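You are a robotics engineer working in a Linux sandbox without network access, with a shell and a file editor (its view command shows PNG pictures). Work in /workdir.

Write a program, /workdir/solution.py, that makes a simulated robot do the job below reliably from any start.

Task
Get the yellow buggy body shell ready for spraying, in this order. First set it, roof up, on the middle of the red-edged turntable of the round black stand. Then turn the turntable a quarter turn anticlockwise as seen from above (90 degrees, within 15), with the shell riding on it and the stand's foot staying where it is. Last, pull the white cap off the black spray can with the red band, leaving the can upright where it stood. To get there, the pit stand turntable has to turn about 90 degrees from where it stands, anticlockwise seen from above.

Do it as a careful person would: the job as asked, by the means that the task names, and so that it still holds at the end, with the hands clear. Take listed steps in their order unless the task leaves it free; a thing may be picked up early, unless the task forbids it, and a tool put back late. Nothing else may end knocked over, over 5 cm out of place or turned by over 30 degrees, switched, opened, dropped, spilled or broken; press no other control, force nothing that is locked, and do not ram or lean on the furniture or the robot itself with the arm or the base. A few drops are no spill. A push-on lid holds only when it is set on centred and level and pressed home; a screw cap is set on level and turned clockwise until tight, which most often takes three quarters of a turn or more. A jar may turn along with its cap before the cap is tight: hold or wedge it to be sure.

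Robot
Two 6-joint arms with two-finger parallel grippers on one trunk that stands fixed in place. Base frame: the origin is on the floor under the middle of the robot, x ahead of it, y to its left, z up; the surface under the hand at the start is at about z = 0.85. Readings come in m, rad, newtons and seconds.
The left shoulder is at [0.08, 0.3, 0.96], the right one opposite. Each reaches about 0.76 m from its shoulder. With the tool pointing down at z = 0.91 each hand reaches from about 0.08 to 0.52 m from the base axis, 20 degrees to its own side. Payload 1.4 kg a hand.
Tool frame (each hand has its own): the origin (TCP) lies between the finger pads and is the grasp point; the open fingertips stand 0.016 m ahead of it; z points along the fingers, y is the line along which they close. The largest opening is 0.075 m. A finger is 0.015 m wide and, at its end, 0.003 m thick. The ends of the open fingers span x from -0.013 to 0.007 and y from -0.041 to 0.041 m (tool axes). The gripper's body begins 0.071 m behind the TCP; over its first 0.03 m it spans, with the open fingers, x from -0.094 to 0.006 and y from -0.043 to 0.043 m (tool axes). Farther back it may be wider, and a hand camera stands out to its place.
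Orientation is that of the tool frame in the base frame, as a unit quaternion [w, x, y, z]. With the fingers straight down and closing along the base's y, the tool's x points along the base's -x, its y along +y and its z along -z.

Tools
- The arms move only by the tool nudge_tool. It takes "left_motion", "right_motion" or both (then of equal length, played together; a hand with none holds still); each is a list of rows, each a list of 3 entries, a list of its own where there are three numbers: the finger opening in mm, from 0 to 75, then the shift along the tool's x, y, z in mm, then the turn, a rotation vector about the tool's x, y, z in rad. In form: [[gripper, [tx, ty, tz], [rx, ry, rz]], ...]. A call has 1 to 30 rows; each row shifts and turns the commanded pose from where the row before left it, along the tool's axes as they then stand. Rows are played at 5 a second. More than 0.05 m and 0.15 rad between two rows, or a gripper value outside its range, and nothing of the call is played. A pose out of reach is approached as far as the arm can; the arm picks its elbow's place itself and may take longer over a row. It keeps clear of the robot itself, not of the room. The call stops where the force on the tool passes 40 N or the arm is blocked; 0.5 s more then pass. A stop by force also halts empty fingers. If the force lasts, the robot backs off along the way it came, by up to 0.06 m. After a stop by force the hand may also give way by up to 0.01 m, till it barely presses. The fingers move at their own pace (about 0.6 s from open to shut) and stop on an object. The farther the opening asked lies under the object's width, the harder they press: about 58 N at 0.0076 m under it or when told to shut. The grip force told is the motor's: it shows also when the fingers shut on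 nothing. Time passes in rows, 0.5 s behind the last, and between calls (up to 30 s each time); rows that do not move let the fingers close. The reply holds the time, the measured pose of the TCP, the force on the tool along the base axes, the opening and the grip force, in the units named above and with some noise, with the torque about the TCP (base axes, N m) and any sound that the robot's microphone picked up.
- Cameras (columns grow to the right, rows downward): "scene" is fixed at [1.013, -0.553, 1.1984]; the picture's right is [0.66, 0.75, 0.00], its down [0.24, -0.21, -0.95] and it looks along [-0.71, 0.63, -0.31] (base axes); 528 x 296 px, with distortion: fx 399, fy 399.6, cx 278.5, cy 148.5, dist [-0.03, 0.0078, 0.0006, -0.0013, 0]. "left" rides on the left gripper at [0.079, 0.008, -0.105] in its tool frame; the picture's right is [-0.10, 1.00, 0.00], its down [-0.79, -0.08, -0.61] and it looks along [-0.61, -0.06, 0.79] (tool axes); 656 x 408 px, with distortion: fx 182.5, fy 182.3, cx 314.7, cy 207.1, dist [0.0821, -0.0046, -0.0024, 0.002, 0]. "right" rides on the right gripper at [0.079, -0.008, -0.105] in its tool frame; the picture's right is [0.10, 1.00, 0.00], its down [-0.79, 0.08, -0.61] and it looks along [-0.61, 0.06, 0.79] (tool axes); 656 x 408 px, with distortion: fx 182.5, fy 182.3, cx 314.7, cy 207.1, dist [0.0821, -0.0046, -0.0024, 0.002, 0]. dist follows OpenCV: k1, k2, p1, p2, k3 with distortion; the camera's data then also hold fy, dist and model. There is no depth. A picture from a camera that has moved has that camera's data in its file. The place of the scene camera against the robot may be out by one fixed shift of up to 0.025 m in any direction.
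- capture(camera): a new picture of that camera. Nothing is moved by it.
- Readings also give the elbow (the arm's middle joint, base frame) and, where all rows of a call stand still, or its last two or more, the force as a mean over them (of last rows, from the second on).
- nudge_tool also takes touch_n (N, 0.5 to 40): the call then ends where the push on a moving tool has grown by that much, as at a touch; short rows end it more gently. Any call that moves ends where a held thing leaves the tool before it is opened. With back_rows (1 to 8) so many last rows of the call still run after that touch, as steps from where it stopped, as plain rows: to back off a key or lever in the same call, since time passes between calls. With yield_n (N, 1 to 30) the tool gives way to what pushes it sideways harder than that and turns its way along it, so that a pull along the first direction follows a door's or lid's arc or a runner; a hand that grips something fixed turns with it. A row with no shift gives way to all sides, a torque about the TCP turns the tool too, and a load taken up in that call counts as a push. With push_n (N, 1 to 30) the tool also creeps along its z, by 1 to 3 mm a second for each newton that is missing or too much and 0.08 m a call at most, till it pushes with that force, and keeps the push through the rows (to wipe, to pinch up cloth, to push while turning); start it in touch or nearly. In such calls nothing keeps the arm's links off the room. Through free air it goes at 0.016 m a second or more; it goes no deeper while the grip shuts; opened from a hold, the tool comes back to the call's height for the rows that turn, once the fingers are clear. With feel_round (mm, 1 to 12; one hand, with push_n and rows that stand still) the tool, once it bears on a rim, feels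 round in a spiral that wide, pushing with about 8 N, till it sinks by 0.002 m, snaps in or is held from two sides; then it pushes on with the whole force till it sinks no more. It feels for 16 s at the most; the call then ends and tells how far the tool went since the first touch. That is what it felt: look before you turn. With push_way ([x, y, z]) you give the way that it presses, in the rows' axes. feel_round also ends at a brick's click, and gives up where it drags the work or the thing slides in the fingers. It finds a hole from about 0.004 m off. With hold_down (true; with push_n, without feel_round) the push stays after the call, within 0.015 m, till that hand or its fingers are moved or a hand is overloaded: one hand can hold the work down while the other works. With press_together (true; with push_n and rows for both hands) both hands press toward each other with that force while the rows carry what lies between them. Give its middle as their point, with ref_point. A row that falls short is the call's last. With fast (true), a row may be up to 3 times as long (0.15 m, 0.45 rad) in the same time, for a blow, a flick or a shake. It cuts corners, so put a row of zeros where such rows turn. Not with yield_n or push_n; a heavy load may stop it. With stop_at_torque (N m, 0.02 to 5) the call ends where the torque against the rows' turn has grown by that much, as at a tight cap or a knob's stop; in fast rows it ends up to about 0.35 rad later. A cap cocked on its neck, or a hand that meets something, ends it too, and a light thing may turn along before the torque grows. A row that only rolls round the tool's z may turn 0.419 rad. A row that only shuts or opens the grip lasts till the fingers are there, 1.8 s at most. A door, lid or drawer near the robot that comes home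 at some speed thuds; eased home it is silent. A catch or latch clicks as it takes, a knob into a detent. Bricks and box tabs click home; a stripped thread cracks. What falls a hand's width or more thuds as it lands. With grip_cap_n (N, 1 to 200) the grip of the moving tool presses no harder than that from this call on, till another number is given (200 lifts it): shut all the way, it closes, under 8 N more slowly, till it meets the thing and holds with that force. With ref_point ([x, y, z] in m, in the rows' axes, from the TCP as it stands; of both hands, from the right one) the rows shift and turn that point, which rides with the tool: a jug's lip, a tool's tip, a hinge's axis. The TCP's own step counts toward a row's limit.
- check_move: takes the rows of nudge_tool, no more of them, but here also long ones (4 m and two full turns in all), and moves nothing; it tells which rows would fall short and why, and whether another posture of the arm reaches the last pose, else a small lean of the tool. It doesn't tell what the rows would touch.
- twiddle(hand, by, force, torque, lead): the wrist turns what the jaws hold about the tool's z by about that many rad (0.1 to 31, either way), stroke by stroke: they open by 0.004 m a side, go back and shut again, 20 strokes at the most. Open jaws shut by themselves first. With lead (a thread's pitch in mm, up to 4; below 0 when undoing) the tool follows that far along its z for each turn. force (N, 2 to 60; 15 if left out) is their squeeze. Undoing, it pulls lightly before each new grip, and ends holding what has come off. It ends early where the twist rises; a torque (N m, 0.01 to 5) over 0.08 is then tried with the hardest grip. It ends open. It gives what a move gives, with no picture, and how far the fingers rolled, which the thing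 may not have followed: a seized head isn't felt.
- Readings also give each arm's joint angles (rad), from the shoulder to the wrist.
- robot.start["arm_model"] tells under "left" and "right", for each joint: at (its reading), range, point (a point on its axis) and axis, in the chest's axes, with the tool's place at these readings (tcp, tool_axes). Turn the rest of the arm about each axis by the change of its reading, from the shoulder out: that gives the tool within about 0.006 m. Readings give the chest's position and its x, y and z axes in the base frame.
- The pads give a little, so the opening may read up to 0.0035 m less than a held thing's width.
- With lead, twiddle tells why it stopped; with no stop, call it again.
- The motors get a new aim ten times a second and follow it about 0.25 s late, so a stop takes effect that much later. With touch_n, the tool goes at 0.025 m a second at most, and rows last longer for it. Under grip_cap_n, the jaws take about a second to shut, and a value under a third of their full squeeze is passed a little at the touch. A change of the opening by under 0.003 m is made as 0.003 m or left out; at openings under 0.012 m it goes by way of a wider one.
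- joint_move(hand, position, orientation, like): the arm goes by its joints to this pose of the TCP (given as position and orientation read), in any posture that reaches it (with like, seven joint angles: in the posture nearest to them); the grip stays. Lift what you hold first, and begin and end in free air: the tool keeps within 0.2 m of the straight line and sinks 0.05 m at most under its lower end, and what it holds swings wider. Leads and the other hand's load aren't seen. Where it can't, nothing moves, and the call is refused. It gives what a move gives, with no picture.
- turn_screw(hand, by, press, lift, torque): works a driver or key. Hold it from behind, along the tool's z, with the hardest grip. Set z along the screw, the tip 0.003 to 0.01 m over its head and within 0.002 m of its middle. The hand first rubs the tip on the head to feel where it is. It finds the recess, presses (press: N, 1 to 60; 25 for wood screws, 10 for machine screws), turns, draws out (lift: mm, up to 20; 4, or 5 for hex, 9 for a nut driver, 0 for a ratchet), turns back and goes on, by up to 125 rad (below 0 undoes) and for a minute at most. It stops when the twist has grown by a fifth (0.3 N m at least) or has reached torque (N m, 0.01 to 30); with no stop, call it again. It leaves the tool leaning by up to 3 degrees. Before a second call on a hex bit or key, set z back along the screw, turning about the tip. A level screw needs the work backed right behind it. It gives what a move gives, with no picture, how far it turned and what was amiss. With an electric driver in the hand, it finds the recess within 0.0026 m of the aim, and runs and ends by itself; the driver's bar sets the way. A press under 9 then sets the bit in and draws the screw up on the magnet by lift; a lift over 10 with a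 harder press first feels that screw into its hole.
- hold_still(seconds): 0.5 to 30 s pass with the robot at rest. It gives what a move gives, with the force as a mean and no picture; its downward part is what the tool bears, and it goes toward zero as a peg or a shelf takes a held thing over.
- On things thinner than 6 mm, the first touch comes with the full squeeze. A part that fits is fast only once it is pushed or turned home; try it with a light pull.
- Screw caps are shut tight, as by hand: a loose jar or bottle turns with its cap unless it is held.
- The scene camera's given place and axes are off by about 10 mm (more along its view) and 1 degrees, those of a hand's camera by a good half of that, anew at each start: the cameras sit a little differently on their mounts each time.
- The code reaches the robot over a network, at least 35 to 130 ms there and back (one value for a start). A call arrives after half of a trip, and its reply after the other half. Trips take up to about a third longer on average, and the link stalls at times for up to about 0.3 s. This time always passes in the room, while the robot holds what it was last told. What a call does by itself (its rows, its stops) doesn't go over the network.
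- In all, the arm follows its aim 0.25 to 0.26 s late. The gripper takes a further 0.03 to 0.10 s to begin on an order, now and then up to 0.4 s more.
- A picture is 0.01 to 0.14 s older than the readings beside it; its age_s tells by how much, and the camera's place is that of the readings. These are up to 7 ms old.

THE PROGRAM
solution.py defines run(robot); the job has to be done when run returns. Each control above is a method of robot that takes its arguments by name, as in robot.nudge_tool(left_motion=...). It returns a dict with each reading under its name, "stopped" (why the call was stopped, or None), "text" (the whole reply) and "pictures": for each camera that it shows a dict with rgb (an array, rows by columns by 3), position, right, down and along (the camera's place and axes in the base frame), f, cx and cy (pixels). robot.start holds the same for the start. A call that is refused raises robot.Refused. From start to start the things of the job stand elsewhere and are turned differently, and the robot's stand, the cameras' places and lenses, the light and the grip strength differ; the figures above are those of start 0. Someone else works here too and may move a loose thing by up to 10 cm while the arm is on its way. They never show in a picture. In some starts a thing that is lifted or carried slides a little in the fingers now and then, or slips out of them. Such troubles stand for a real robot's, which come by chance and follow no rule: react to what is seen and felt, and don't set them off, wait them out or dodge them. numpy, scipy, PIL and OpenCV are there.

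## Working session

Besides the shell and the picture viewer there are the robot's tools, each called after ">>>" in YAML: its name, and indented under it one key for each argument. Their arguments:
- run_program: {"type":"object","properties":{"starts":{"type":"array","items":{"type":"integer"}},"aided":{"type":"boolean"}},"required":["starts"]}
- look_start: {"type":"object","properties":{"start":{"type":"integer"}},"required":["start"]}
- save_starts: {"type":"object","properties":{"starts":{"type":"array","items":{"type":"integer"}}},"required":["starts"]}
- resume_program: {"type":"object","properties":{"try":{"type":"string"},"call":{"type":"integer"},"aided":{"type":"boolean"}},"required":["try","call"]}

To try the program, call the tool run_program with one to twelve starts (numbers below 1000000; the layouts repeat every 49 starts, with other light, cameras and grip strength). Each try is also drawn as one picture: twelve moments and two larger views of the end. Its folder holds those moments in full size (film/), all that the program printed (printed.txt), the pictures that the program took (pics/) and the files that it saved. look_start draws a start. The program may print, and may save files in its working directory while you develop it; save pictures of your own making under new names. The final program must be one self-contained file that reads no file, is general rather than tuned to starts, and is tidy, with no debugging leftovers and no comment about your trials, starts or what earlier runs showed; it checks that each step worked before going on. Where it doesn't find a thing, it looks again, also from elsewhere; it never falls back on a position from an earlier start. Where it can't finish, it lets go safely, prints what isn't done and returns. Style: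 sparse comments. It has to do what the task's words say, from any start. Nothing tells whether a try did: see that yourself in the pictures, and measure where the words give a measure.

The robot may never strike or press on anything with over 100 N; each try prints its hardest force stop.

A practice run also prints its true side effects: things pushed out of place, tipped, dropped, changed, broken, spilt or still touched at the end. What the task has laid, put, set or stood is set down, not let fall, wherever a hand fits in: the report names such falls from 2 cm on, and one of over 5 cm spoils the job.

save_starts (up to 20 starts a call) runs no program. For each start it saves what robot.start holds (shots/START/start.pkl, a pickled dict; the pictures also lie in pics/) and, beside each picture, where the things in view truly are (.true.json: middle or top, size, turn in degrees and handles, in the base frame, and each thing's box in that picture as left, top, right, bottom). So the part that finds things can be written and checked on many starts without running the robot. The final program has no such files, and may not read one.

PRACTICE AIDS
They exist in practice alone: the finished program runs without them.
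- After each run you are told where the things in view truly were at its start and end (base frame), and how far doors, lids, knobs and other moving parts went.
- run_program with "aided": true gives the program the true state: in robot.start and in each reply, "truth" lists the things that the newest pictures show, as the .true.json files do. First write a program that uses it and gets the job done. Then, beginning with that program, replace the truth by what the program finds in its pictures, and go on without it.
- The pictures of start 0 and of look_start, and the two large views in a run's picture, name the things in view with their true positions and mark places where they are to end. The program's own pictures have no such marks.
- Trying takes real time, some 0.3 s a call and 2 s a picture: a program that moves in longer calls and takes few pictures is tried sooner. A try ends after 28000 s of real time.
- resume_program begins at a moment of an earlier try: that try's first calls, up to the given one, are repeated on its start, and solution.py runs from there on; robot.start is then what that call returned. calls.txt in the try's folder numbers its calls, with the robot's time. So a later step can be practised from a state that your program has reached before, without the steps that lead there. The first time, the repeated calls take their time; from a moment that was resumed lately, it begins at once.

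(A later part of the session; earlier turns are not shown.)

```bash
cd /workdir; cat dev/things.py
```

```text
def colours(rgb):
    """How yellow and how red each pixel is, with the picture's colour cast taken out."""
    im = cv2.GaussianBlur(rgb.astype(np.float32), (0, 0), 0.5)
    light = im.mean(2)
    plain = (light > 40) & (light < 220) & (np.ptp(im, axis=2) < 0.3 * light)
    if plain.sum() > 2000:
        im = im / np.median(im[plain] / light[plain, None], axis=0).astype(np.float32)
    r, g, b = im[..., 0], im[..., 1], im[..., 2]
    hue = (g - b) / np.maximum(r - b, 1)
    strength = (r - b) / (r + 15)
    yellow = np.clip(strength / 0.6, 0, 1) * np.clip((hue - 0.3) / 0.15, 0, 1) * np.clip((1.3 - hue) / 0.2, 0, 1)
    red = np.clip((r - np.maximum(g, b)) / (r + 15) / 0.5, 0, 1) * np.clip((0.42 - hue) / 0.15, 0, 1)
    return yellow.astype(np.float32), red.astype(np.float32)


class Sight:
    """A picture with the camera's best known pose, its colour maps and what the hand hides."""

    def __init__(self, view, pose, hidden=None):
        self.view, self.pose = view, pose
        self.yellow, self.red = colours(view.rgb)
        self.gray = np.log(view.rgb.astype(np.float32).mean(2) + 12)
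        self.hidden = np.zeros(view.size[::-1], np.uint8) if hidden is None else hidden

    def project(self, P):
        return self.view.project(P, self.pose)

    def shows(self, px, margin=3):
        return self.view.inside(px, margin) & (sample(self.hidden, px) == 0)

    def normals(self, P, outward):
        px = self.project(P)
        n = self.project(P + 0.001 * outward) - px
        return px, n / (np.linalg.norm(n, axis=-1, keepdims=True) + 1e-9)


# Shell, in mm: place along it (nose first), half width and height of the hull, the same of the spine and cabin.
SHELL = np.array([
    [103, 98, 80, 60, 45, 32, 15, 0, -20, -40, -55, -68, -76],
    [11.6, 14.6, 17.8, 23.9, 31.3, 40.8, 47.8, 49.0, 49.2, 48.0, 44.0, 35.0, 30.0],
    [5.5, 8.0, 10.5, 12.8, 15.0, 17.5, 21.0, 20.0, 17.0, 16.0, 16.5, 17.0, 16.5],
    [4.2, 6.3, 9.8, 12.4, 15.7, 19.4, 22.3, 22.8, 22.9, 23.3, 22.3, 19.3, 17.1],
    [9.2, 12.1, 15.2, 17.8, 20.1, 24.7, 34.8, 43.5, 46.0, 41.2, 34.1, 28.4, 26.5]]).T / 1000
SHELL_ROUND = (0.65, 0.53)
WINDOW_CORNERS = np.array([[-30.5, 16.2, 41.4], [5.3, 14.7, 38.3], [9.5, 21.7, 27.6], [-26.8, 24.3, 27.8],
                           [6.8, 10.6, 38.1], [25.4, 14.4, 26.0]]) / 1000
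WING = box((-0.1035, -0.073), (-0.049, 0.049), (0.027, 0.043))


def shell_skin(table, rounding):
    rows = np.arange(len(table))
    fine = np.column_stack([np.interp(np.arange(4 * rows[-1] + 1) / 4, rows, c) for c in table.T])
    a = np.linspace(0, np.pi, 25)
    return np.array([np.stack([fine[:, :1] + 0 * a, fine[:, 1 + 2 * k, None] * np.sign(np.cos(a)) * abs(np.cos(a)) ** e,
                               fine[:, 2 + 2 * k, None] * abs(np.sin(a)) ** e], -1) for k, e in enumerate(rounding)])


def shell_windows(corners):
    """Points on the windows' rims, each with the way into its window and the way that it faces."""
    mirror = corners * [1, -1, 1]
    rims = []
    for quad in (corners[:4], mirror[:4], np.array([corners[4], mirror[4], mirror[5], corners[5]])):
        facing = unit(np.cross(quad[2] - quad[0], quad[3] - quad[1]))
        for a, b in zip(quad, np.roll(quad, -1, 0)):
            rims += [[a + (b - a) * u, b - a, quad.mean(0), facing * np.sign(facing[2])] for u in (0.25, 0.5, 0.75)]
    return np.array(rims).transpose(1, 0, 2)


SKIN = shell_skin(SHELL, SHELL_ROUND)
WINDOWS = shell_windows(WINDOW_CORNERS)


def shell_parts(skin=SKIN, stride=4, thin=1):
    return [skin[k, i:i + stride + 1:4, ::thin].reshape(-1, 3) for k in (0, 1) for i in range(0, skin.shape[1] - 1, stride)]


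def shell_overlap(sight, S, seen):
    """Share of agreement between the yellow patch and the shell's outline at pose S."""
    C = inv(S) @ sight.pose
    body = paint(sight.view, COARSE_SHELL, C)[::2, ::2] > 0
    shown = body & (sight.hidden[::2, ::2] == 0) & (paint(sight.view, [WING], C)[::2, ::2] == 0)
    return (seen & shown).sum() / max((seen | shown).sum(), 1)


COARSE_SHELL = shell_parts(stride=12, thin=3)


def yellow_patches(sight):
    """Strongly yellow patches, largest first, with the stripes and windows in them filled."""
    strong = ((sight.yellow > 0.75) & (sight.hidden == 0)).astype(np.uint8)
    r, g, b = sight.view.rgb.astype(np.float32).transpose(2, 0, 1)
    strong = cv2.morphologyEx(strong & (g - b > 0.45 * (r - b)), cv2.MORPH_OPEN, np.ones((2, 2)))
    count, labels, stats, _ = cv2.connectedComponentsWithStats(cv2.dilate(strong, np.ones((7, 7))))
    for k in 1 + np.argsort(-stats[1:, cv2.CC_STAT_AREA])[:4]:
        size = max(3, int(0.16 * np.sqrt(stats[k, cv2.CC_STAT_AREA]))) | 1
        disc = cv2.getStructuringElement(cv2.MORPH_ELLIPSE, (size, size))
        patch = (cv2.dilate((labels == k).astype(np.uint8), disc) > 0) & (sight.yellow > 0.55) & (sight.hidden == 0)
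        patch = binary_fill_holes(cv2.morphologyEx(patch.astype(np.uint8), cv2.MORPH_CLOSE, disc))
        if patch.sum() > 120:
            yield patch & (sight.hidden == 0)


def shell_edges(sight, S, span, skin=SKIN, windows=WINDOWS):
    """Points of the shell's outline and windows at pose S (as indices), and where the picture has their edges."""
    view, C = sight.view, inv(S) @ sight.pose
    mask = paint(view, shell_parts(skin), C, zoom=2)
    rims = cv2.findContours(mask, cv2.RETR_EXTERNAL, cv2.CHAIN_APPROX_NONE)[0]
    rim = np.concatenate([c[::8, 0] for c in rims] + [np.zeros((1, 2), int)])
    soft = cv2.GaussianBlur(mask.astype(np.float32), (0, 0), 3)
    n = -np.column_stack([g[rim[:, 1], rim[:, 0]] for g in np.gradient(soft)[::-1]])
    n /= np.linalg.norm(n, axis=1, keepdims=True) + 1e-9
    P = skin.reshape(-1, 3)
    px = view.project(P, C)
    k = cKDTree(px).query((rim + 0.5) / 2 - 0.5, 5)[1]
    k = k[np.arange(len(k)), (px[k] * n[:, None]).sum(-1).argmax(1)]
    wing = cv2.dilate(paint(view, [WING], C), np.ones((5, 5)))
    ok = sight.shows(px[k], 5) & (sample(wing, px[k]) == 0) & (P[k, 0] > -0.07)
    W, along, middle, facing = windows
    wx = view.project(W, C)
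    wn = (view.project(W + 0.01 * along, C) - wx)[:, ::-1] * [1, -1]
    wn *= np.sign(((view.project(middle, C) - wx) * wn).sum(1))[:, None] / (np.linalg.norm(wn, axis=1, keepdims=True) + 1e-9)
    look = C[:3, 3] - W
    lit = ((look * facing).sum(1) > 0.45 * np.linalg.norm(look, axis=1)) & sight.shows(wx, 5) & (sample(wing, wx) == 0)
    k, px, n = np.r_[k[ok], len(P) + np.flatnonzero(lit)], np.vstack([px[k[ok]], wx[lit]]), np.vstack([n[ok], wn[lit]])
    if len(k) < 8:
        return None
    d, height = find_edges(sight.yellow, px, n, span, 1.0)
    return k, px + n * d[:, None], n, np.clip(height / 0.5, 0, 1) ** 2


def fit_shell(sight, S, sigma, spans=(8, 5, 4, 3)):
    """Refines a pose of the shell; also gives the share of its edges that the picture bears out."""
    P, x = np.vstack([SKIN.reshape(-1, 3), WINDOWS[0]]), np.zeros(6)
    for span in spans:
        edges = shell_edges(sight, nudge(S, x), span)
        if edges is None:
            return S, 0.0
        k, goal, n, w = edges
        x, r = fit_step(lambda x: sight.project(apply(nudge(S, x), P[k])), x, goal, n, w / 2, sigma, 0.4 * span)
    return nudge(S, x), ((abs(r) < 2) & (w > 0.2)).sum() / max(len(r), 30)


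def climb(score, x, steps, halvings):
    x, steps = np.array(x, float), np.array(steps, float)
    best = score(x)
    for _ in range(halvings):
        for _ in range(8):
            start = best
            for move in np.vstack([np.diag(steps), -np.diag(steps)]):
                s = score(x + move)
                if s > best:
                    best, x = s, x + move
            if best == start:
                break
        steps /= 2
    return best, x


def lying(x, z):
    return frame(rotz(x[2]), [x[0], x[1], z])


def find_shell(sight, z=TABLE, near=None):
    """Pose of the shell lying roof up at height z (x toward its nose, origin under its middle), or None."""
    for patch in yellow_patches(sight):
        spots = sight.view.on_plane(np.argwhere(patch)[::5, ::-1], z + 0.018, sight.pose)
        c = np.median(spots, axis=0)
        if not (0.15 < c[0] < 0.9 and abs(c[1]) < 0.7) or near is not None and np.hypot(*(c - near)[:2]) > 0.18:
            continue
        score = lambda x: shell_overlap(sight, lying(x, z), patch[::2, ::2])
        starts = [[c[0], c[1], a] for a in np.arange(12) * np.pi / 6]
        tried = sorted((climb(score, x, [0.012, 0.012, 0.26], 1) for x in starts), key=lambda t: -t[0])
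        fits = []
        for _, x in tried[:4]:
            overlap, x = climb(score, x, [0.006, 0.006, 0.1], 3)
            if overlap > 0.55:
                S, share = fit_shell(sight, lying(x, z), [0.01, 0.01, 0.0015, 0.008, 0.008, 0.1])
                fits.append((overlap + share, S))
        if fits and max(f[0] for f in fits) > 1.2:
            return max(fits, key=lambda f: f[0])[1]
    return None


PLATE, PLATE_Z = np.array([0.055, 0.0385]), (0.0442, 0.0482)
PAD, PAD_Z = np.array([0.052, 0.035]), 0.052
FOOT_RADIUS, FOOT_Z = 0.062, 0.007
SIDES = np.array([[1, 0], [0, 1], [-1, 0], [0, -1]])


def rectangle(half, z, places=np.linspace(-0.9, 0.9, 9)):
    """Points round a level rectangle, their outward directions and the directions of its sides."""
    u = np.asarray(places)[None, :, None]
    run = SIDES[:, ::-1] * [-1, 1]
    lift = lambda a: np.column_stack([a.reshape(-1, 2), np.zeros(4 * u.size)])
    return lift((SIDES[:, None] + u * run[:, None]) * half) + UP * z, lift(SIDES[:, None] + 0 * u), lift(run[:, None] + 0 * u)


def circle(radius, z, count=48):
    a = np.arange(count) * 2 * np.pi / count
    out = np.column_stack([np.cos(a), np.sin(a), 0 * a])
    return out * radius + UP * z, out, np.cross(UP, out)


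def edge_set(sight, T, shape, toward=None):
    """Pixels of a model edge and its normals in the picture, signed by a direction of the model."""
    P, out, run = shape
    px, t = sight.normals(apply(T, P), run @ T[:3, :3].T)
    n = t[:, ::-1] * [1, -1]
    way = sight.normals(apply(T, P), (out if toward is None else toward + 0 * out) @ T[:3, :3].T)[1]
    return px, n * np.sign((n * way).sum(1))[:, None]


def facing(sight, T, shape):
    look = apply(inv(T), sight.pose[:3, 3]) - shape[0]
    return (look * shape[1]).sum(1) / np.linalg.norm(look[:, :2], axis=1)


def fit_edges(sight, T, features, sigma, spans):
    """Fits a model given as features(T) -> [(shape, toward, search, which points)]; tells which points hold."""
    x = np.zeros(6)
    for span in spans:
        found = []
        for k, (shape, toward, search, use) in enumerate(features(nudge(T, x))):
            px, n = edge_set(sight, nudge(T, x), shape, toward)
            use = use & sight.shows(px)
            if use.any():
                d, clear = search(px[use], n[use], span)
                found.append((shape[0][use], px[use] + n[use] * d[:, None], n[use], np.clip(clear, 0, 1) ** 2, np.full(use.sum(), k)))
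        if not found:
            return T, np.zeros(0, bool), np.zeros(0, int)
        P, goal, n, w, kind = (np.concatenate(a) for a in zip(*found))
        x, r = fit_step(lambda x: sight.project(apply(nudge(T, x), P)), x, goal, n, w / 2, sigma, 0.4 * span)
    return nudge(T, x), (abs(r) < 1.5) & (w > 0.15), kind


def fit_stand(sight, T, spans=(5, 4, 3, 3)):
    """Refines the stand's pose (x along the turntable); counts the points borne out, and due, on its red edge and foot."""
    low, high, pad = rectangle(PLATE, PLATE_Z[0]), rectangle(PAD, PLATE_Z[1]), rectangle(PAD, PAD_Z)
    foot, crown = circle(FOOT_RADIUS, 0), circle(FOOT_RADIUS, FOOT_Z)
    red, dark = partial(find_edges, sight.red / 0.4), partial(find_edges, -sight.gray / 0.8)

    def features(T):
        near = facing(sight, T, low) > 0.15
        plate = paint(sight.view, [np.vstack([rectangle(PLATE + 0.006, z)[0] for z in (PLATE_Z[0], PAD_Z)])], inv(T) @ sight.pose)
        free = lambda shape: sample(plate, sight.project(apply(T, shape[0]))) == 0
        return [(low, None, red, near), (high, UP, red, near), (foot, None, dark, (facing(sight, T, foot) > 0.1) & free(foot)),
                (crown, UP, dark, (facing(sight, T, crown) > 0.3) & free(crown)), (pad, None, dark, facing(sight, T, pad) < -0.15)]

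    T, good, kind = fit_edges(sight, T, features, (0.01, 0.01, 0.001, 0.005, 0.005, 0.1), spans)
    return T, np.array([[good[m].sum(), m.sum()] for m in (kind < 2, kind == 2)])


def plan_view(sight, image, z, x, y):
    X, Y = np.meshgrid(x, y, indexing="ij")
    return sample(image * (sight.hidden == 0), sight.project(np.dstack([X, Y, np.full_like(X, z)])))


def peaks(score, count, gap):
    score = score.copy()
    for _ in range(count):
        i, j = np.unravel_index(score.argmax(), score.shape)
        yield i, j
        score[max(0, i - gap):i + gap, max(0, j - gap):j + gap] = -np.inf


def stand_score(sight, T, counts):
    def redness(shape, use=True):
        px = sight.project(apply(T, shape[0]))
        return sample(sight.red, px[sight.shows(px) & use]).sum() / max(np.sum(sight.shows(px) & use), 1)

    beyond = rectangle(PLATE, np.mean(PLATE_Z), [-1.3, -1.18, 1.18, 1.3])
    stray = redness(beyond, facing(sight, T, beyond) > 0.15) + sum(redness(rectangle(PAD * k, PAD_Z)) for k in (0.3, 0.55, 0.8))
    return (counts[:, 0] / np.maximum(counts[:, 1], [24, 14])).sum() - 1.5 * stray


def find_stand(sight):
    """Pose of the stand (x along its bare turntable, origin under its middle), or None."""
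    res = 0.002
    x, y = np.arange(0.2, 0.9, res), np.arange(-0.45, 0.45, res)
    red = plan_view(sight, sight.red, TABLE + np.mean(PLATE_Z), x, y)
    X, Y = np.meshgrid(*[np.arange(-40, 41) * res] * 2, indexing="ij")
    angles = np.arange(24) * np.pi / 24
    maps = []
    for a in angles:
        out = np.maximum(abs(X * np.cos(a) + Y * np.sin(a)) - PLATE[0], abs(Y * np.cos(a) - X * np.sin(a)) - PLATE[1])
        ring, beside = abs(out) < 0.003, (abs(out) > 0.009) & (out < 0.018)
        maps.append(cv2.filter2D(red, -1, (ring / ring.sum() - 1.5 * beside / beside.sum()).astype(np.float32), borderType=cv2.BORDER_CONSTANT))
    maps = np.array(maps)
    best = (1.3, None)
    for i, j in peaks(maps.max(0), 10, 6):
        T = lying([x[i], y[j], angles[maps[:, i, j].argmax()]], TABLE)
        corner = np.sign(apply(inv(T), sight.pose[:3, 3])[:2])
        for guess in (T, T @ lying([*corner * (PLATE - PLATE[::-1]), np.pi / 2], 0)):
            fit = fit_stand(sight, guess)
            best = max(best, (stand_score(sight, *fit), fit[0]), key=lambda t: t[0])
    return best[1]


CAN_RADIUS = 0.033
BAND_Z, CAP_Z = (0.1335, 0.1442), (0.147, 0.199)


def can_side(sight, T, sign, low, high, count=8):
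    """Points on one side of the can's outline between two heights."""
    eye = apply(inv(T), sight.pose[:3, 3])[:2]
    out = rotz(sign * np.arccos(min(CAN_RADIUS / np.linalg.norm(eye), 0.99))) @ unit([*eye, 0])
    return out * CAN_RADIUS + np.outer(np.linspace(low, high, count), UP), np.tile(out, (count, 1)), np.tile(UP, (count, 1))


def fit_can(sight, T, lean=0.005, spans=(6, 4, 3, 3)):
    """Refines the can's pose; counts the points borne out, and due, on its band, its body and its cap."""
    band, foot = circle(CAN_RADIUS, BAND_Z[1]), circle(CAN_RADIUS, 0.001)
    red, dark = partial(find_edges, sight.red / 0.4), partial(find_edges, -sight.gray / 1.2)
    line = partial(find_line, np.log(sight.view.rgb.astype(np.float32) + 20) / 0.5)
    stretches = [(0.012, 0.045), (0.05, 0.085), (0.09, 0.125), (0.153, 0.19)]
    middle = frame(p=0.12 * UP)

    def features(M):
        T = M @ inv(middle)
        found = [(band, UP, red, facing(sight, T, band) > 0.25), (foot, None, dark, facing(sight, T, foot) > 0.4)]
        found += [(can_side(sight, T, s, BAND_Z[0] + 0.002, BAND_Z[1] - 0.002, 4), None, red, True) for s in (1, -1)]
        found += [(can_side(sight, T, s, *z), None, line, True) for z in stretches for s in (1, -1)]
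        return [((shape[0] - middle[:3, 3], *shape[1:]), *rest) for shape, *rest in found]

    M, good, kind = fit_edges(sight, T @ middle, features, (0.01, 0.01, 0.2 * lean + 0.001, lean, lean, 1e-4), spans)
    return M @ inv(middle), np.array([[good[m].sum(), m.sum()] for m in (kind == 0, (kind >= 2) & (kind < 10), kind >= 10)])


def is_can(counts):
    return counts[0, 0] >= max(6, 0.7 * counts[0, 1]) and counts[1:, 0].sum() >= max(20, 0.45 * counts[1:, 1].sum())


def find_can(sight):
    """Pose of the upright can (origin under its middle), or None."""
    x, y = np.arange(0.2, 0.85, 0.003), np.arange(-0.45, 0.5, 0.003)
    C = np.dstack([*np.meshgrid(x, y, indexing="ij"), np.full((len(x), len(y)), TABLE)])
    to = (sight.pose[:3, 3] - C) * [1, 1, 0]
    far = np.linalg.norm(to, axis=-1, keepdims=True)
    to /= far + 1e-9
    side = np.cross(UP, to)
    red = sight.red * (sight.hidden == 0)
    at = lambda a, r, z: sample(red, sight.project(C + r * (np.cos(a) * to + np.sin(a) * side) + UP * z))
    score = sum(at(a, CAN_RADIUS, BAND_Z[1] - 0.003) + at(a, CAN_RADIUS, BAND_Z[0] + 0.003)
                - at(a, CAN_RADIUS, BAND_Z[1] + 0.006) - at(a, CAN_RADIUS, 0.1) for a in np.linspace(-1.1, 1.1, 5)) / 10
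    score -= sum(at(s * 1.45, CAN_RADIUS + 0.005, np.mean(BAND_Z)) for s in (1, -1)) / 4
    score[far[..., 0] < 0.06] = 0
    best = (0, None)
    for i, j in peaks(score, 6, 4):
        if score[i, j] > 0.3:
            T, counts = fit_can(sight, frame(p=C[i, j]))
            if is_can(counts):
                best = max(best, (score[i, j] + counts[:, 0].sum() / 60, T), key=lambda t: t[0])
    return best[1]
```

```bash
cd /workdir; cat dev/hand.py dev/body.py dev/arm.py dev/dbg.py
```

```text
FINGER = np.array([[6.5, 1.7, 16.0], [5.1, 7.7, -11.0], [6.1, 22.9, -50.6], [7.6, 22.2, -57.2],
                   [0.5, 1.0, 17.3], [-7.3, 0.0, 12.6], [-38.9, 1.6, -23.0]]) / 1000
FINGER_EDGES = [(0, 1, 5, 1), (1, 2, 14, 1), (2, 3, 3, 1), (4, 5, 3, -1), (5, 6, 12, -1)]
FINGER_ROOT = np.array([[8, 0, -70], [8, 25, -70], [-70, 0, -62], [-70, 25, -66]]) / 1000


def box(x, y, z):
    return np.array([[a, b, c] for a in x for b in y for c in z], float)


def hand_parts(opening):
    """Convex pieces of a gripper, in its tool frame."""
    finger = np.vstack([FINGER, FINGER_ROOT]) + [0, opening / 2, 0]
    rail = box((-0.094, 0.008), (-0.055, 0.055), (-0.059, -0.1))
    motor = box((-0.08, -0.008), (-0.036, 0.036), (-0.1, -0.17))
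    return [finger, finger * [1, -1, 1], rail, motor]


def paint(view, parts, pose, mask=None, zoom=1):
    if mask is None:
        mask = np.zeros(view.size[::-1] * zoom, np.uint8)
    for P in parts:
        px = (view.project(P, pose) + 0.5) * zoom - 0.5
        cv2.fillConvexPoly(mask, cv2.convexHull(np.round(px * 8).astype(np.int32)), 1, shift=3)
    return mask


def finger_outline(view, opening, mount):
    P, D = [], []
    for s in (1, -1):
        for a, b, n, way in FINGER_EDGES:
            d = FINGER[b] - FINGER[a]
            P.append((FINGER[a] + d * (np.arange(n)[:, None] + 0.5) / n + [0, opening / 2, 0]) * [1, s, 1])
            D.append(np.tile(d * [s, 1, s] * way, (n, 1)))
    P, D = np.vstack(P), np.vstack(D)
    px = view.project(P, mount)
    along = view.project(P + 0.01 * D, mount) - px
    return P, px, along[:, ::-1] * [1, -1] / np.linalg.norm(along, axis=1, keepdims=True)


def fit_mount(shots, mount):
    """Where the camera really sits on the hand, from the outline of the open fingers in its pictures."""
    dark = [-np.log(cv2.GaussianBlur(v.rgb.astype(np.float32).mean(2), (0, 0), 0.5) + 12) for v, _ in shots]
    g = np.arange(-0.02, 0.0201, 0.002)
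    shifts = np.stack(np.meshgrid(g, g, g), -1).reshape(-1, 3)
    score = 0
    for (view, opening), image in zip(shots, dark):
        P, _, n = finger_outline(view, opening, mount)
        px = view.project(P - shifts[:, None], mount)
        score += np.clip(sample(image, px - 2.5 * n) - sample(image, px + 2.5 * n), -0.3, 0.6).mean(1)
    x = np.r_[shifts[score.argmax()], 0, 0, 0]
    for span in (5, 4, 3, 3):
        found = []
        for (view, opening), image in zip(shots, dark):
            P, px, n = finger_outline(view, opening, nudge(mount, x))
            d, height = find_edges(image, px, n, span, 1.0)
            found.append((P, px + n * d[:, None], n, np.clip(height / 0.5, 0, 1)))
        P, goal, n, w = (np.concatenate(a) for a in zip(*found))
        x, r = fit_step(lambda x: view.project(P, nudge(mount, x)), x, goal, n, w, [0.006] * 3 + [0.006] * 3, 1.0)
    return nudge(mount, x), np.mean((abs(r) < 1) & (w > 0.3))
def strung(a, b, gap):
    a, b = np.array(a, float), np.array(b, float)
    return a + (b - a) * np.linspace(0, 1, int(np.ceil(np.linalg.norm((b - a)[:3]) / gap)) + 1)[:, None]


def beads(*corners, gap=6):
    """Balls (x, y, z, radius, given in mm) along a line through these corners."""
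    return np.vstack([strung(a, b, gap) for a, b in zip(corners, corners[1:])]) / 1000


FINGER_BALLS = np.vstack([
    beads((-6, 1, 12, 1), (0, 1, 16, 1), (5, 1, 15, 1), (3, 4, -11, 4), gap=4),
    beads((3, 4, -11, 4), (0, 16, -50, 7)), beads((0, 3, -11, 3), (2, 4, -52, 4), gap=10),
    beads((-6, 1, 12, 1), (-37, 3, -23, 3), gap=4), beads((-37, 3, -23, 3), (-58, 4, -42, 4), (-88, 5, -53, 5)),
    beads((-14, 5, -14, 5), (-26, 10, -48, 11), gap=10)])
BODY_BALLS = np.vstack([beads((-2, y, -69, 10), (-84, y, -69, 10), gap=14) for y in (-38, -13, 13, 38)]
                       + [beads((-44, 0, -95, 31), (-44, 0, -175, 31), gap=20), beads((-82, -12, -88, 14), (-82, 12, -88, 14), gap=12),
                          beads((-15, 0, -124, 6), (80, 0, -117, 9), gap=12), beads((84, -8, -112, 15), (84, 8, -112, 15), gap=16)])


def hand_balls(T, opening):
    finger = FINGER_BALLS + [0, opening / 2, 0, 0]
    balls = np.vstack([finger, finger * [1, -1, 1, 1], BODY_BALLS])
    return np.column_stack([apply(T, balls[:, :3]), balls[:, 3]])


def arm_balls(joints):
    shoulder, elbow, pitch, wrist = joints
    motor = wrist + 0.065 * unit(wrist - pitch)
    return np.vstack([strung([*elbow, 0.04], [*pitch, 0.04], 0.04), strung([*pitch, 0.04], [*motor, 0.04], 0.03)])
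class Failed(Exception):
    pass


def read_pose(reply, side):
    w, x, y, z = reply[side + "_orientation"]
    return frame(Rotation.from_quat([x, y, z, w]).as_matrix(), reply[side + "_position"])


def between(A, B, u):
    return frame(A[:3, :3] @ rot(u * rotvec(A[:3, :3].T @ B[:3, :3])), A[:3, 3] + u * (B[:3, 3] - A[:3, 3]))


def apart(A, B):
    return np.linalg.norm(A[:3, 3] - B[:3, 3]), np.linalg.norm(rotvec(A[:3, :3].T @ B[:3, :3]))


def aim(p, tilt, heading, roll=0.0):
    """Tool pose at p, leaning outward from straight down by tilt toward heading, then rolled."""
    ahead = rotz(heading)
    T = tool_frame(p, ahead[:, 0] * np.sin(tilt) - UP * np.cos(tilt), ahead[:, 1])
    return T @ frame(rotz(roll))


class Arm:
    """One arm. Its poses are true ones: the readings, put right by what its camera last saw of the mat."""

    def __init__(self, robot, side, latest):
        self.robot, self.side, self.latest = robot, side, latest
        start = robot.start
        self.kin = Kinematics(start["arm_model"][side], frame(np.array(start["chest axes"]).T, start["chest position"]))
        self.command = self.reading()
        self.grip = min(75.0, 1000 * self.opening() + 1)
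        self.turn_error, self.shift_error = np.eye(3), np.zeros(3)
        view = View(start["pictures"][side])
        self.given_mount = inv(self.reading()) @ view.pose
        self.shots = [(view, self.opening())]
        self.mount = fit_mount(self.shots, self.given_mount)[0]
        self.sight(view)

    def reading(self):
        return read_pose(self.latest, self.side)

    def opening(self):
        return self.latest[self.side + "_opening"]

    def force(self):
        return np.array(self.latest[self.side + "_force"])

    def pose(self):
        T = self.reading()
        return frame(self.turn_error @ T[:3, :3], T[:3, 3] + self.shift_error)

    def as_read(self, T):
        return frame(self.turn_error.T @ T[:3, :3], T[:3, 3] - self.shift_error)

    def room(self, T):
        return self.kin.solve(self.as_read(T))[1]

    def sight(self, view, calibrate=False):
        if calibrate:
            self.shots.append((view, self.opening()))
            self.mount = fit_mount(self.shots, self.given_mount)[0]
        camera, area, _ = level(view, self.pose() @ self.mount)
        if area > 0.02:
            T, R = camera @ inv(self.mount), self.reading()
            self.turn_error, self.shift_error = T[:3, :3] @ R[:3, :3].T, UP * (T[2, 3] - R[2, 3])
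        self.area = area
        hidden = cv2.dilate(paint(view, hand_parts(self.opening()), self.mount), np.ones((7, 7)))
        return Sight(view, self.pose() @ self.mount, hidden)

    def look(self, calibrate=False):
        return self.sight(View(self.robot.capture(camera=self.side)["pictures"][self.side]), calibrate)

    def rows(self, commands, step, turn):
        rows, A = [], self.command
        for B in commands:
            d, a = apart(A, B)
            n = max(1, int(np.ceil(max(d / step, a / turn) - 1e-6)))
            for i in range(n):
                D = inv(between(A, B, i / n)) @ between(A, B, (i + 1) / n)
                rows.append([float(self.grip), (1000 * D[:3, 3]).tolist(), rotvec(D[:3, :3]).tolist()])
            A = B
        return rows

    def send(self, commands, step=0.02, turn=0.08, rest=0, **options):
        """Moves the commanded pose through these poses; gives the reason if the arm was stopped."""
        rows = self.rows(commands, step, turn) + [[float(self.grip), [0, 0, 0], [0, 0, 0]]] * rest
        for i in range(0, len(rows), 30):
            self.latest.update(self.robot.nudge_tool(**{self.side + "_motion": rows[i:i + 30]}, **options))
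            if self.latest["stopped"]:
                break
        self.command = commands[-1]
        if self.latest["stopped"]:
            self.command = self.reading()
        return self.latest["stopped"]

    def go(self, *path, **options):
        return self.send([self.as_read(T) for T in path], **options)

    def push_on(self, *path, **options):
        """Like go, but keeps the lead that the command has over the hand, as soft joints need."""
        R = self.reading()
        lead_p, lead_R = self.command[:3, 3] - R[:3, 3], self.command[:3, :3] @ R[:3, :3].T
        return self.send([frame(lead_R @ G[:3, :3], G[:3, 3] + lead_p) for G in map(self.as_read, path)], **options)

    def settle(self, T, within=0.0015, tries=4, **options):
        for _ in range(tries):
            d, a = apart(self.pose(), T)
            if d < within and a < 0.02:
                break
            if self.push_on(T, step=0.008, **options):
                break
        return apart(self.pose(), T)[0]

    def fingers(self, width, rest=2, **options):
        self.grip = width
        self.send([self.command], rest=rest, **options)
        return self.opening()
import pickle
np.set_printoptions(precision=4, suppress=True, linewidth=200)
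_LOG = open('log.txt', 'w')
def say(*a):
    print(*a, file=_LOG); _LOG.flush()
def truth(r, name):
    for a in r.get('truth', []):
        if a['name'] == name: return a
def tr(robot, *names):
    r = robot.capture(camera='scene')
    return [{k: v for k, v in (truth(r, n) or {}).items() if k in ('centre', 'yaw', 'tilt', 'foot_top_z', 'now')} for n in names]
def st(A, tag=''):
    say(tag, A.side, 't', A.latest['time_s'], 'p', A.pose()[:3, 3], 'lead', ((A.command[:3, 3] - A.reading()[:3, 3]) * 1000).round(1), 'F', A.force(), 'op', A.opening(), A.latest[A.side + '_finger_force'], A.latest['stopped'] or '', A.latest.get('sound', ''))
_REC = []
_send = Arm.send
def _logged(self, commands, *a, **k):
    r = _send(self, commands, *a, **k)
    _REC.append((self.side, commands[-1], self.command.copy(), {k: v for k, v in self.latest.items() if k not in ('pictures', 'truth', 'arm_model')}))
    pickle.dump(_REC, open('rec.pkl', 'wb'))
    return r
Arm.send = _logged
def tt(robot):
    r = robot.capture(camera='scene'); out = []
    for n in ('buggy body shell', 'pit stand', 'pit stand turntable'):
        t = truth(r, n) or {}
        out.append((t.get('now'),) if 'now' in t else (t.get('centre'), t.get('yaw'), t.get('tilt')))
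    return out
def tc(robot):
    r = robot.capture(camera='scene'); out = []
    for n in ('red spray paint can', 'lid'):
        t = truth(r, n) or {}
        out.append((t.get('centre'), t.get('tilt')))
    return out
def bare(robot, side, latest, n, grip):
    s = pickle.load(open(f'/workdir/shots/{n}/start.pkl', 'rb'))
    A = Arm.__new__(Arm); A.robot, A.side, A.latest = robot, side, latest
    A.kin = Kinematics(s['arm_model'][side], frame(np.array(s['chest axes']).T, s['chest position']))
    A.command = A.reading(); A.grip = grip; A.turn_error, A.shift_error = np.eye(3), np.zeros(3)
    return A
def lead(A):
    return 'dq', (1000 * (A.kin.solve(A.command)[0] - A.kin.solve(A.reading())[0])).round(), 'rot', round(apart(A.command, A.reading())[1], 3), 'tq', A.latest[A.side + '_torque']
```

```bash
cd /workdir; cat dev/base.py dev/runviews.py dev/t10.py dev/t20.py mont.py; cat dev/e6.py dev/e7.py dev/e8.py dev/e9.py; ls runs; cat shots/0/pics/000_scene.true.json | head -c 5000
```

```text
import sys,pickle,json,glob,os,time
import numpy as np, cv2
from functools import partial
from itertools import product
from scipy.spatial.distance import cdist
from scipy.ndimage import gaussian_filter1d, binary_fill_holes
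from scipy.spatial import cKDTree
sys.path.insert(0,'/workdir')
from mont import mont
for _f in ["kin","cam","weave","edges","hand","body","things"]: exec(open(f'/workdir/dev/{_f}.py').read())
np.set_printoptions(precision=4,suppress=True,linewidth=200)
def start(i): return pickle.load(open(f'/workdir/shots/{i}/start.pkl','rb'))
def things(i):
    T={}
    for c in ['scene','left','right']:
        for t in json.load(open(f'/workdir/shots/{i}/pics/000_{c}.true.json'))['things']: T.setdefault(t['name'],t)
    return T
def loadpic(f):
    d=json.load(open(f[:-4]+'.json')); d['rgb']=cv2.imread(f)[...,::-1].copy(); return d
def top(v,c,half=0.15,res=0.0005,z=0.85,pose=None):
    g=np.arange(-half,half,res); Y,X=np.meshgrid(c[1]-g,c[0]-g)
    return sample(v.rgb,v.project(np.dstack([X,Y,0*X+z]),pose))[...,::-1].copy()
def pose_of(r, side):
    w, x, y, z = r[side + "_orientation"]
    return frame(Rotation.from_quat([x, y, z, w]).as_matrix(), r[side + "_position"])
def nominal(side):
    s=1 if side=='left' else -1
    return frame(Rotation.from_matrix(np.array([[-0.098*s,-0.7872,-0.6088],[0.9952,-0.0775*s,-0.0605*s],[0,-0.6118,0.791]])).as_matrix(),[0.079,0.008*s,-0.105])
def things(i):
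    T={}
    for c in ['scene','left','right']:
        for t in json.load(open(f'/workdir/shots/{i}/pics/000_{c}.true.json'))['things']: T.setdefault(t['name'],t)
    T.setdefault('pit stand',{'centre':T['pit stand top']['top']})
    return T
def overlay(v,sets,size=(520,400),pad=24,gamma=0.7,focus=None):
    q=np.vstack(sets) if focus is None else focus; q=q[v.inside(q,-30)]; c=(q.max(0)+q.min(0))/2; s=min(np.array(size)/(np.ptp(q,axis=0)+pad)); h=np.array(size)/2
    im=cv2.warpAffine((255*(v.rgb[...,::-1]/255.)**gamma).astype(np.uint8),np.array([[s,0,h[0]-s*c[0]],[0,s,h[1]-s*c[1]]]),size,flags=cv2.INTER_CUBIC)
    for k,px in enumerate(sets):
        for u in (px-c)*s+h: cv2.circle(im,tuple(int(round(a)) for a in u),1,[(0,255,0),(255,255,0),(255,0,255),(0,255,255),(255,0,0)][k%5],-1)
    return im[::-1,::-1].copy()
def run_sights():
    if os.path.exists('dev/rs.pkl'): return pickle.load(open('dev/rs.pkl','rb'))
    out=[]
    for d,st in [('005_start0',0),('006_start7',7),('006_start45',45),('006_start37',37)]:
        s=start(st); chest=frame(np.array(s['chest axes']).T,s['chest position'])
        for side in ['right','left']:
            K=Kinematics(s['arm_model'][side],chest)
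            M,q=fit_mount([(View(s['pictures'][side]),.075)],nominal(side))
            for f in sorted(glob.glob(f'runs/{d}/pics/*{side}.png')):
                if f[-13+(side=='left'):][:3] in('007','009','011') and st: continue
                p=loadpic(f); v=View(p); T=v.pose@inv(nominal(side)); pose,area,_=level(v,T@M)
                hid=cv2.dilate(paint(v,hand_parts(.075),M),np.ones((7,7)))
                out.append(dict(n=f'{st}_{os.path.basename(f)[:-4]}',st=st,side=side,p=p,T=T,M=M,pose=pose,area=area,hid=hid,q=K.solve(T)[0]))
    pickle.dump(out,open('dev/rs.pkl','wb')); return out
exec(open('dev/base.py').read()); exec(open('dev/runviews.py').read())
R=run_sights()
for d in R:
    t=things(d['st']); si=Sight(View(d['p']),d['pose'],d['hid']); line=f"{d['n']:13s} a{d['area']:.2f}"; show=False
    for name,fn,key,yaw in [('st',find_stand,'pit stand',0),('can',find_can,'red spray paint can',None)]:
        t0=time.time(); F=fn(si); c=np.array(t[key]['centre']); dist=np.linalg.norm(c-d['pose'][:3,3])
        P=c*[1,1,0]+(rectangle(PLATE,.896)[0] if name=='st' else circle(.033,.99)[0]); vis=si.shows(si.project(P)).mean()
        if F is None: line+=f' | {name} {"MISS" if vis>.9 else "-":4s} {dist:.2f} v{vis:.1f}'+' '*12; show|=vis>.9 and dist<.45
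        else:
            e=(F[:3,3]-c)[:2]*1000; a=0 if yaw is None else np.degrees(wrap(2*(np.arctan2(F[1,0],F[0,0])-np.radians(yaw)))/2)
            line+=f' | {name} {e[0]:5.1f} {e[1]:5.1f} {a:4.1f} {dist:.2f} v{vis:.1f}'; show|=np.hypot(*e)>12 or abs(a)>4
    if show: print(line)
print(len(R))
exec(open('/workdir/dev/base.py').read())
for i in range(49):
    T=things(i); s=start(i)
    sh=T.get('buggy body shell'); c=T.get('red spray paint can'); st=T['pit stand']
    f=lambda t:np.round(t['centre'][:2],3) if t else None
    print(i,'stand',f(st),'shell',f(sh),sh and round((sh['yaw']-90+180)%360-180),'can',f(c),c and round(np.hypot(c['centre'][0]-.06,c['centre'][1]+.3),3))
print(json.dumps(things(0)['red spray paint can']),json.dumps(things(0)['lid']),json.dumps(things(0)['pit stand turntable']))
print(start(0)['arm_model']['left']['range'])
import sys,glob,cv2,numpy as np
def mont(ims,cols,out='v/a.png',w=None,labels=None):
    if w: ims=[cv2.resize(i,(w,int(ims[0].shape[0]*w/ims[0].shape[1])),interpolation=cv2.INTER_AREA if w<i.shape[1] else cv2.INTER_CUBIC) for i in ims]
    H,W=ims[0].shape[:2]; ims=[cv2.resize(i,(W,H)) for i in ims]
    for k,i in enumerate(ims): cv2.putText(i,str(labels[k] if labels else k),(4,16),0,0.55,(0,0,255),2)
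    while len(ims)%cols: ims.append(np.zeros_like(ims[0]))
    cv2.imwrite(out,np.vstack([np.hstack(ims[r:r+cols]) for r in range(0,len(ims),cols)]))
if __name__=='__main__':
    fs=sys.argv[3:]
    mont([cv2.imread(f) for f in fs],int(sys.argv[1]),w=int(sys.argv[2]),labels=[f.split('/')[-1][:-4] for f in fs])
def run(robot):
    latest = dict(robot.start)
    R = Arm(robot, 'right', latest)
    c = np.array(truth(robot.start, 'buggy body shell')['centre'])
    p = np.array(truth(robot.start, 'pit stand turntable')['centre'])
    R.go(shifted(R.pose(), [0, 0, 0.07]))
    R.go(aim([p[0] - 0.06, p[1] - 0.03, 1.0], 0.5, 0.45))
    P, good, due = fit_stand(R.look(True), lying([p[0], p[1], 0], 0), spans=(8, 6, 4, 3)); say('P', P[:3, 3], good, due, p)
    V = aim([c[0] - 0.06, c[1], 0.97], 0.55, 0)
    R.go(V)
    S = find_shell(R.look(True)); say('S', S[:3, 3], c)
    head = np.arctan2(S[1, 0], S[0, 0]); head = head if abs(head) < np.pi / 2 else wrap(head + np.pi)
    G = aim(apply(S, [-0.012, 0, 0.044]), 0.75, head)
    R.go(shifted(G, [0, 0, 0.04])); R.look(); R.push_on(shifted(G, [0, 0, 0.006]), step=0.008); R.settle(G)
    R.fingers(0, rest=6, grip_cap_n=14); st(R, 'shut')
    held = inv(R.pose()) @ S
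    R.go(shifted(G, [0, 0, 0.085]), step=0.01); st(R, 'lift'); R.look(); say(tt(robot))
    yaw = np.arctan2(S[1, 0], S[0, 0]) - head + 0.7
    D = lying([P[0, 3], P[1, 3], yaw], PAD_Z) @ inv(held)
    say('room', R.room(D))
    R.go(shifted(D, [0, 0, 0.03]), step=0.015); R.look(); R.settle(shifted(D, [0, 0, 0.015])); st(R, 'above'); R.look(); say(tt(robot))
    R.push_on(shifted(D, [0, 0, 0.004]), step=0.004); R.settle(shifted(D, [0, 0, -0.002]), tries=2); st(R, 'down'); R.look(); say(tt(robot))
    R.fingers(75); say(tt(robot))
    R.go(shifted(D, [0, 0, 0.05]), step=0.01)
    R.go(aim([p[0] - 0.08, p[1] - 0.02, 1.0], 0.5, 0.35)); R.look(); say(tt(robot))
    R.fingers(0, grip_cap_n=200)
    def at(deg, r=0.061, z=0.896):
        a = np.radians(deg); h = 0.25
        return aim(P[:3, 3] * [1, 1, 0] + [r * np.cos(a), r * np.sin(a), z] - 0.013 * rotz(h)[:, 0], 0.8, h)
    R.go(shifted(at(128, 0.07), [0, 0, 0.05])); R.look(); R.push_on(at(128, 0.07), step=0.008); R.settle(at(128, 0.07)); st(R, 'beside'); R.look(); say(tt(robot))
    for deg in range(136, 232, 12):
        R.push_on(at(deg), step=0.004); R.settle(at(deg), tries=1); st(R, f'{deg}'); say(np.round((R.pose() - at(deg))[:3, 3] * 1000, 1), tt(robot))
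        if deg % 24 == 4: R.look()
    R.go(shifted(at(228, 0.09), [0, 0, 0.0]), step=0.006)
    R.go(shifted(at(228, 0.09), [0, 0, 0.06])); R.fingers(75); R.look()
    R.go(aim([p[0] - 0.08, p[1] - 0.02, 1.0], 0.5, 0.35)); R.look(); say(tt(robot))
def run(robot):
    latest = dict(robot.start)
    L = Arm(robot, 'left', latest); R = Arm(robot, 'right', latest)
    c = np.array(truth(robot.start, 'red spray paint can')['centre']) * [1, 1, 0]
    hL, hR = np.arctan2(c[1] - 0.3, c[0] - 0.06) - 0.95, np.arctan2(c[1] + 0.3, c[0] - 0.06) + 0.1
    back = lambda G, d: G @ frame(p=[0, 0, -d])
    L.go(shifted(L.pose(), [0, 0, 0.1]))
    L.go(aim(c - 0.14 * rotz(hL)[:, 0] + UP * 1.02, 0.8, hL)); C = find_can(L.look(True)); say('C', C[:3, 3], c, L.area)
    G = aim(C[:3, 3] * [1, 1, 0] + UP * 0.962, 1.55, hL); say('room', L.room(G), L.room(back(G, 0.09)))
    R.go(shifted(R.pose(), [0, 0, 0.1]))
    R.go(aim(c - 0.14 * rotz(hR)[:, 0] + UP * 1.07, 0.8, hR)); D = find_can(R.look(True)); say('D', D[:3, 3], c, R.area)
    H = aim(D[:3, 3] * [1, 1, 0] + UP * 1.03, 1.15, hR); say('room', R.room(H), R.room(shifted(H, UP * 0.06)))
    L.go(back(G, 0.08)); s = L.look(); say(fit_can(s, C)[0][:3, 3], L.area)
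    R.go(back(H, 0.08)); s = R.look(); say(fit_can(s, D)[0][:3, 3], R.area)
    L.settle(back(G, 0.055)); L.look()
    L.push_on(back(G, 0.003), step=0.006); L.settle(back(G, 0.003)); st(L, 'at'); L.look(); say(tc(robot))
    L.fingers(0, rest=4, grip_cap_n=40); st(L, 'shut'); say(tc(robot))
    R.settle(back(H, 0.05)); R.look()
    say(robot.check_move(right_motion=R.rows([R.as_read(H)], 0.01, 0.1))['text'][:600])
    R.push_on(H, step=0.006); R.settle(H); st(R, 'at'); R.look(); say(tc(robot))
    R.fingers(0, rest=4, grip_cap_n=25); st(R, 'shut'); R.look(); say(tc(robot))
    TL, TR = L.reading(), R.reading()
    for f in (5, 10):
        L.send([L.kin.bearing(TL, -UP * f)], step=0.01, rest=2); st(L, f'press {f}'); say(rotvec(L.reading()[:3, :3] @ TL[:3, :3].T))
    say(tc(robot))
    for f in range(2, 26, 2):
        if f > 10: L.send([L.kin.bearing(TL, -UP * f)], step=0.01)
        R.send([R.kin.bearing(TR, UP * f)], step=0.008, rest=2); st(R, f'pull {f}'); say(L.force(), L.pose()[:3, 3], tc(robot))
        if R.pose()[2, 3] > 1.075 or R.latest['stopped']: break
    say(R.latest['text'][-300:])
    R.look(); L.look()
    L.send([TL], step=0.01)
    L.fingers(75); L.go(back(G, 0.08), step=0.01)
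def run(robot):
    latest = dict(robot.start)
    R = Arm(robot, 'right', latest)
    R.go(shifted(R.pose(), [0, 0, 0.07])); R.fingers(0)
    for p, tilt, head in [([0.45, -0.42], 0.3, 0), ([0.55, -0.42], 0.6, 0), ([0.5, -0.42], 0.5, -0.9)]:
        G = aim([*p, 0.868], tilt, head)
        R.go(shifted(G, UP * 0.06)); R.look(); R.go(G, step=0.01); st(R, 'touch')
        for k in range(6):
            R.send([shifted(R.command, -UP * 0.01)], step=0.005, rest=2); st(R, 'press')
            if R.force()[2] > 25: break
        C = R.command
        for y in (0.008, -0.008):
            R.send([shifted(C, [0, y, 0])], step=0.005, rest=2); st(R, 'side')
        R.go(shifted(G, UP * 0.06), step=0.01)
def run(robot):
    latest = dict(robot.start); latest.update(robot.hold_still(seconds=0.5))
    L, R = bare(robot, 'left', latest, 4, 0), bare(robot, 'right', latest, 4, 0)
    TL, TR = L.reading(), R.reading()
    for f in (5, 10, 13):
        L.send([L.kin.bearing(TL, -UP * f)], step=0.01, rest=2)
    B = R.kin.bearing(TR, UP * 5)
    R.send([B], step=0.01, rest=2); st(R, 'pull 5')
    d = unit(TR[:3, 2] * [1, 1, 0])
    for name, axis in (('roll', d), ('twist', UP), ('pitch', np.cross(UP, d))):
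        for a in (0.08, 0.16, -0.08, -0.16, 0):
            R.send([frame(rot(axis * a) @ B[:3, :3], B[:3, 3])], turn=0.04, rest=2); st(R, f'{name} {a}'); say(*lead(R), tc(robot), 'pop' in latest['text'])
            if R.pose()[2, 3] > 1.06 or R.latest['stopped']: return
    for f in (8, 12, 16, 20):
        way = (R.command[:3, :3].T @ UP).tolist()
        latest.update(robot.nudge_tool(right_motion=[[0, [0, 0, 0], [0, 0, 0]]] * 10, push_n=f, push_way=way))
        st(R, f'push_n {f}'); say([l for l in latest['text'].split('\n') if not l.startswith(('left', 'right', 'chest'))], L.force(), tc(robot))
        if R.pose()[2, 3] > 1.06 or R.latest['stopped']: return
002_start1
005_start0
006_start37
006_start45
006_start7
007_start7
008_start5
009_start2
010_start4
011_start4
012_start2
013_start4
014_start4
015_start4
{"time_s": 0.0, "things": [{"name": "buggy body shell", "centre": [0.542, -0.24, 0.872], "size": [0.098, 0.207, 0.044], "yaw": -157.0, "tilt": 0, "foot_top_z": [0.85, 0.895], "box": [175, 198, 273, 257]}, {"name": "pit stand top", "top": [0.52, -0.05, 0.902], "size": [0.07, 0.104], "yaw": -90.0}, {"name": "pit stand turntable", "centre": [0.52, -0.05, 0.897], "handles": [[0.468, -0.05, 0.897]], "moves": "turns", "axis": [0.0, 0.0, 1.0], "pivot": [0.52, -0.05, 0.85], "now": -0.0, "shut_open": [0.0, 360.0], "box": [279, 156, 347, 185]}, {"name": "red spray paint can", "centre": [0.548, 0.181, 0.939], "size": [0.066, 0.066, 0.179], "yaw": -96.0, "tilt": 0, "foot_top_z": [0.85, 1.029], "box": [376, 105, 412, 173]}, {"name": "lid", "centre": [0.548, 0.181, 1.023], "size": [0.066, 0.066, 0.051], "yaw": -96.0, "tilt": 0, "foot_top_z": [0.997, 1.049], "box": [382, 79, 415, 108]}, {"name": "pit stand", "centre": [0.52, -0.05, 0.871], "size": [0.124, 0.124, 0.042], "yaw":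 -90.0, "tilt": 0, "foot_top_z": [0.85, 0.892], "box": [280, 176, 343, 206]}, {"name": "kitchen scale tare button", "centre": [0.654, 0.185, 0.869], "handles": [[0.654, 0.185, 0.871]], "moves": "slides", "axis": [0.0, 0.0, -1.0], "now": -0.0, "shut_open": [0.0, 0.002], "box": [431, 170, 440, 174]}, {"name": "ribbed front wheel", "centre": [0.688, -0.352, 0.877], "size": [0.055, 0.055, 0.016], "yaw": -3.0, "tilt": 87, "foot_top_z": [0.85, 0.905], "box": [218, 263, 253, 307]}, {"name": "steering knuckle", "centre": [0.688, -0.358, 0.877], "moves": "turns", "axis": [0.0, 0.0, 1.0], "pivot": [0.688, -0.358, 0.877], "now": -0.0, "shut_open": [-25.0, 25.0], "box": [230, 284, 237, 301]}, {"name": "front suspension arm", "centre": [0.686, -0.386, 0.875], "moves": "turns", "axis": [0.98, 0.03, -0.2], "pivot": [0.683, -0.407, 0.868], "now": -0.1, "shut_open": [-2.0, 11.0], "box": [197, 283, 233, 307]}, {"name": "tie rod", "centre": [0.702, -0.381, 0.877], "moves": "slides", "axis": [-0.03, 1.0, 0.0], "now": -0.0, "shut_open": [-0.007, 0.007], "box": [214, 294, 237, 307]}, {"name": "front suspension arm", "centre": [0.688, -0.463, 0.875], "moves": "turns", "axis": [-0.98, -0.03, 0.2], "pivot": [0.684, -0.443, 0.868], "now": -0.1, "shut_open": [-2.0, 11.0]}, {"name": "kitchen scale", "centre": [0.74, 0.24, 0.859], "size": [0.17, 0.22, 0.018], "yaw": -90.0, "tilt": 0, "foot_top_z": [0.85, 0.868], "box": [421, 157, 557, 211]}, {"name": "steering knuckle", "centre": [0.69, -0.49, 0.877], "moves": "turns", "axis": [0.0, 0.0, 1.0], "pivot": [0.69, -0.49, 0.877], "now": -0.0, "shut_open": [-25.0, 25.0]}, {"name": "servo tester switch", "centre": [0.722, -0.161, 0.868], "handles": [[0.722, -0.161, 0.869]], "moves": "slides", "axis": [0.0, -1.0, 0.0], "now": 0.0, "shut_open": [0.0, 0.008],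 "box": [354, 243, 360, 251]}, {"name": "tie rod", "centre": [0.705, -0.468, 0.877], "moves": "slides", "axis": [-0.03, 1.0, 0.0], "now": -0.0, "shut_open": [-0.007, 0.007]}]}
```

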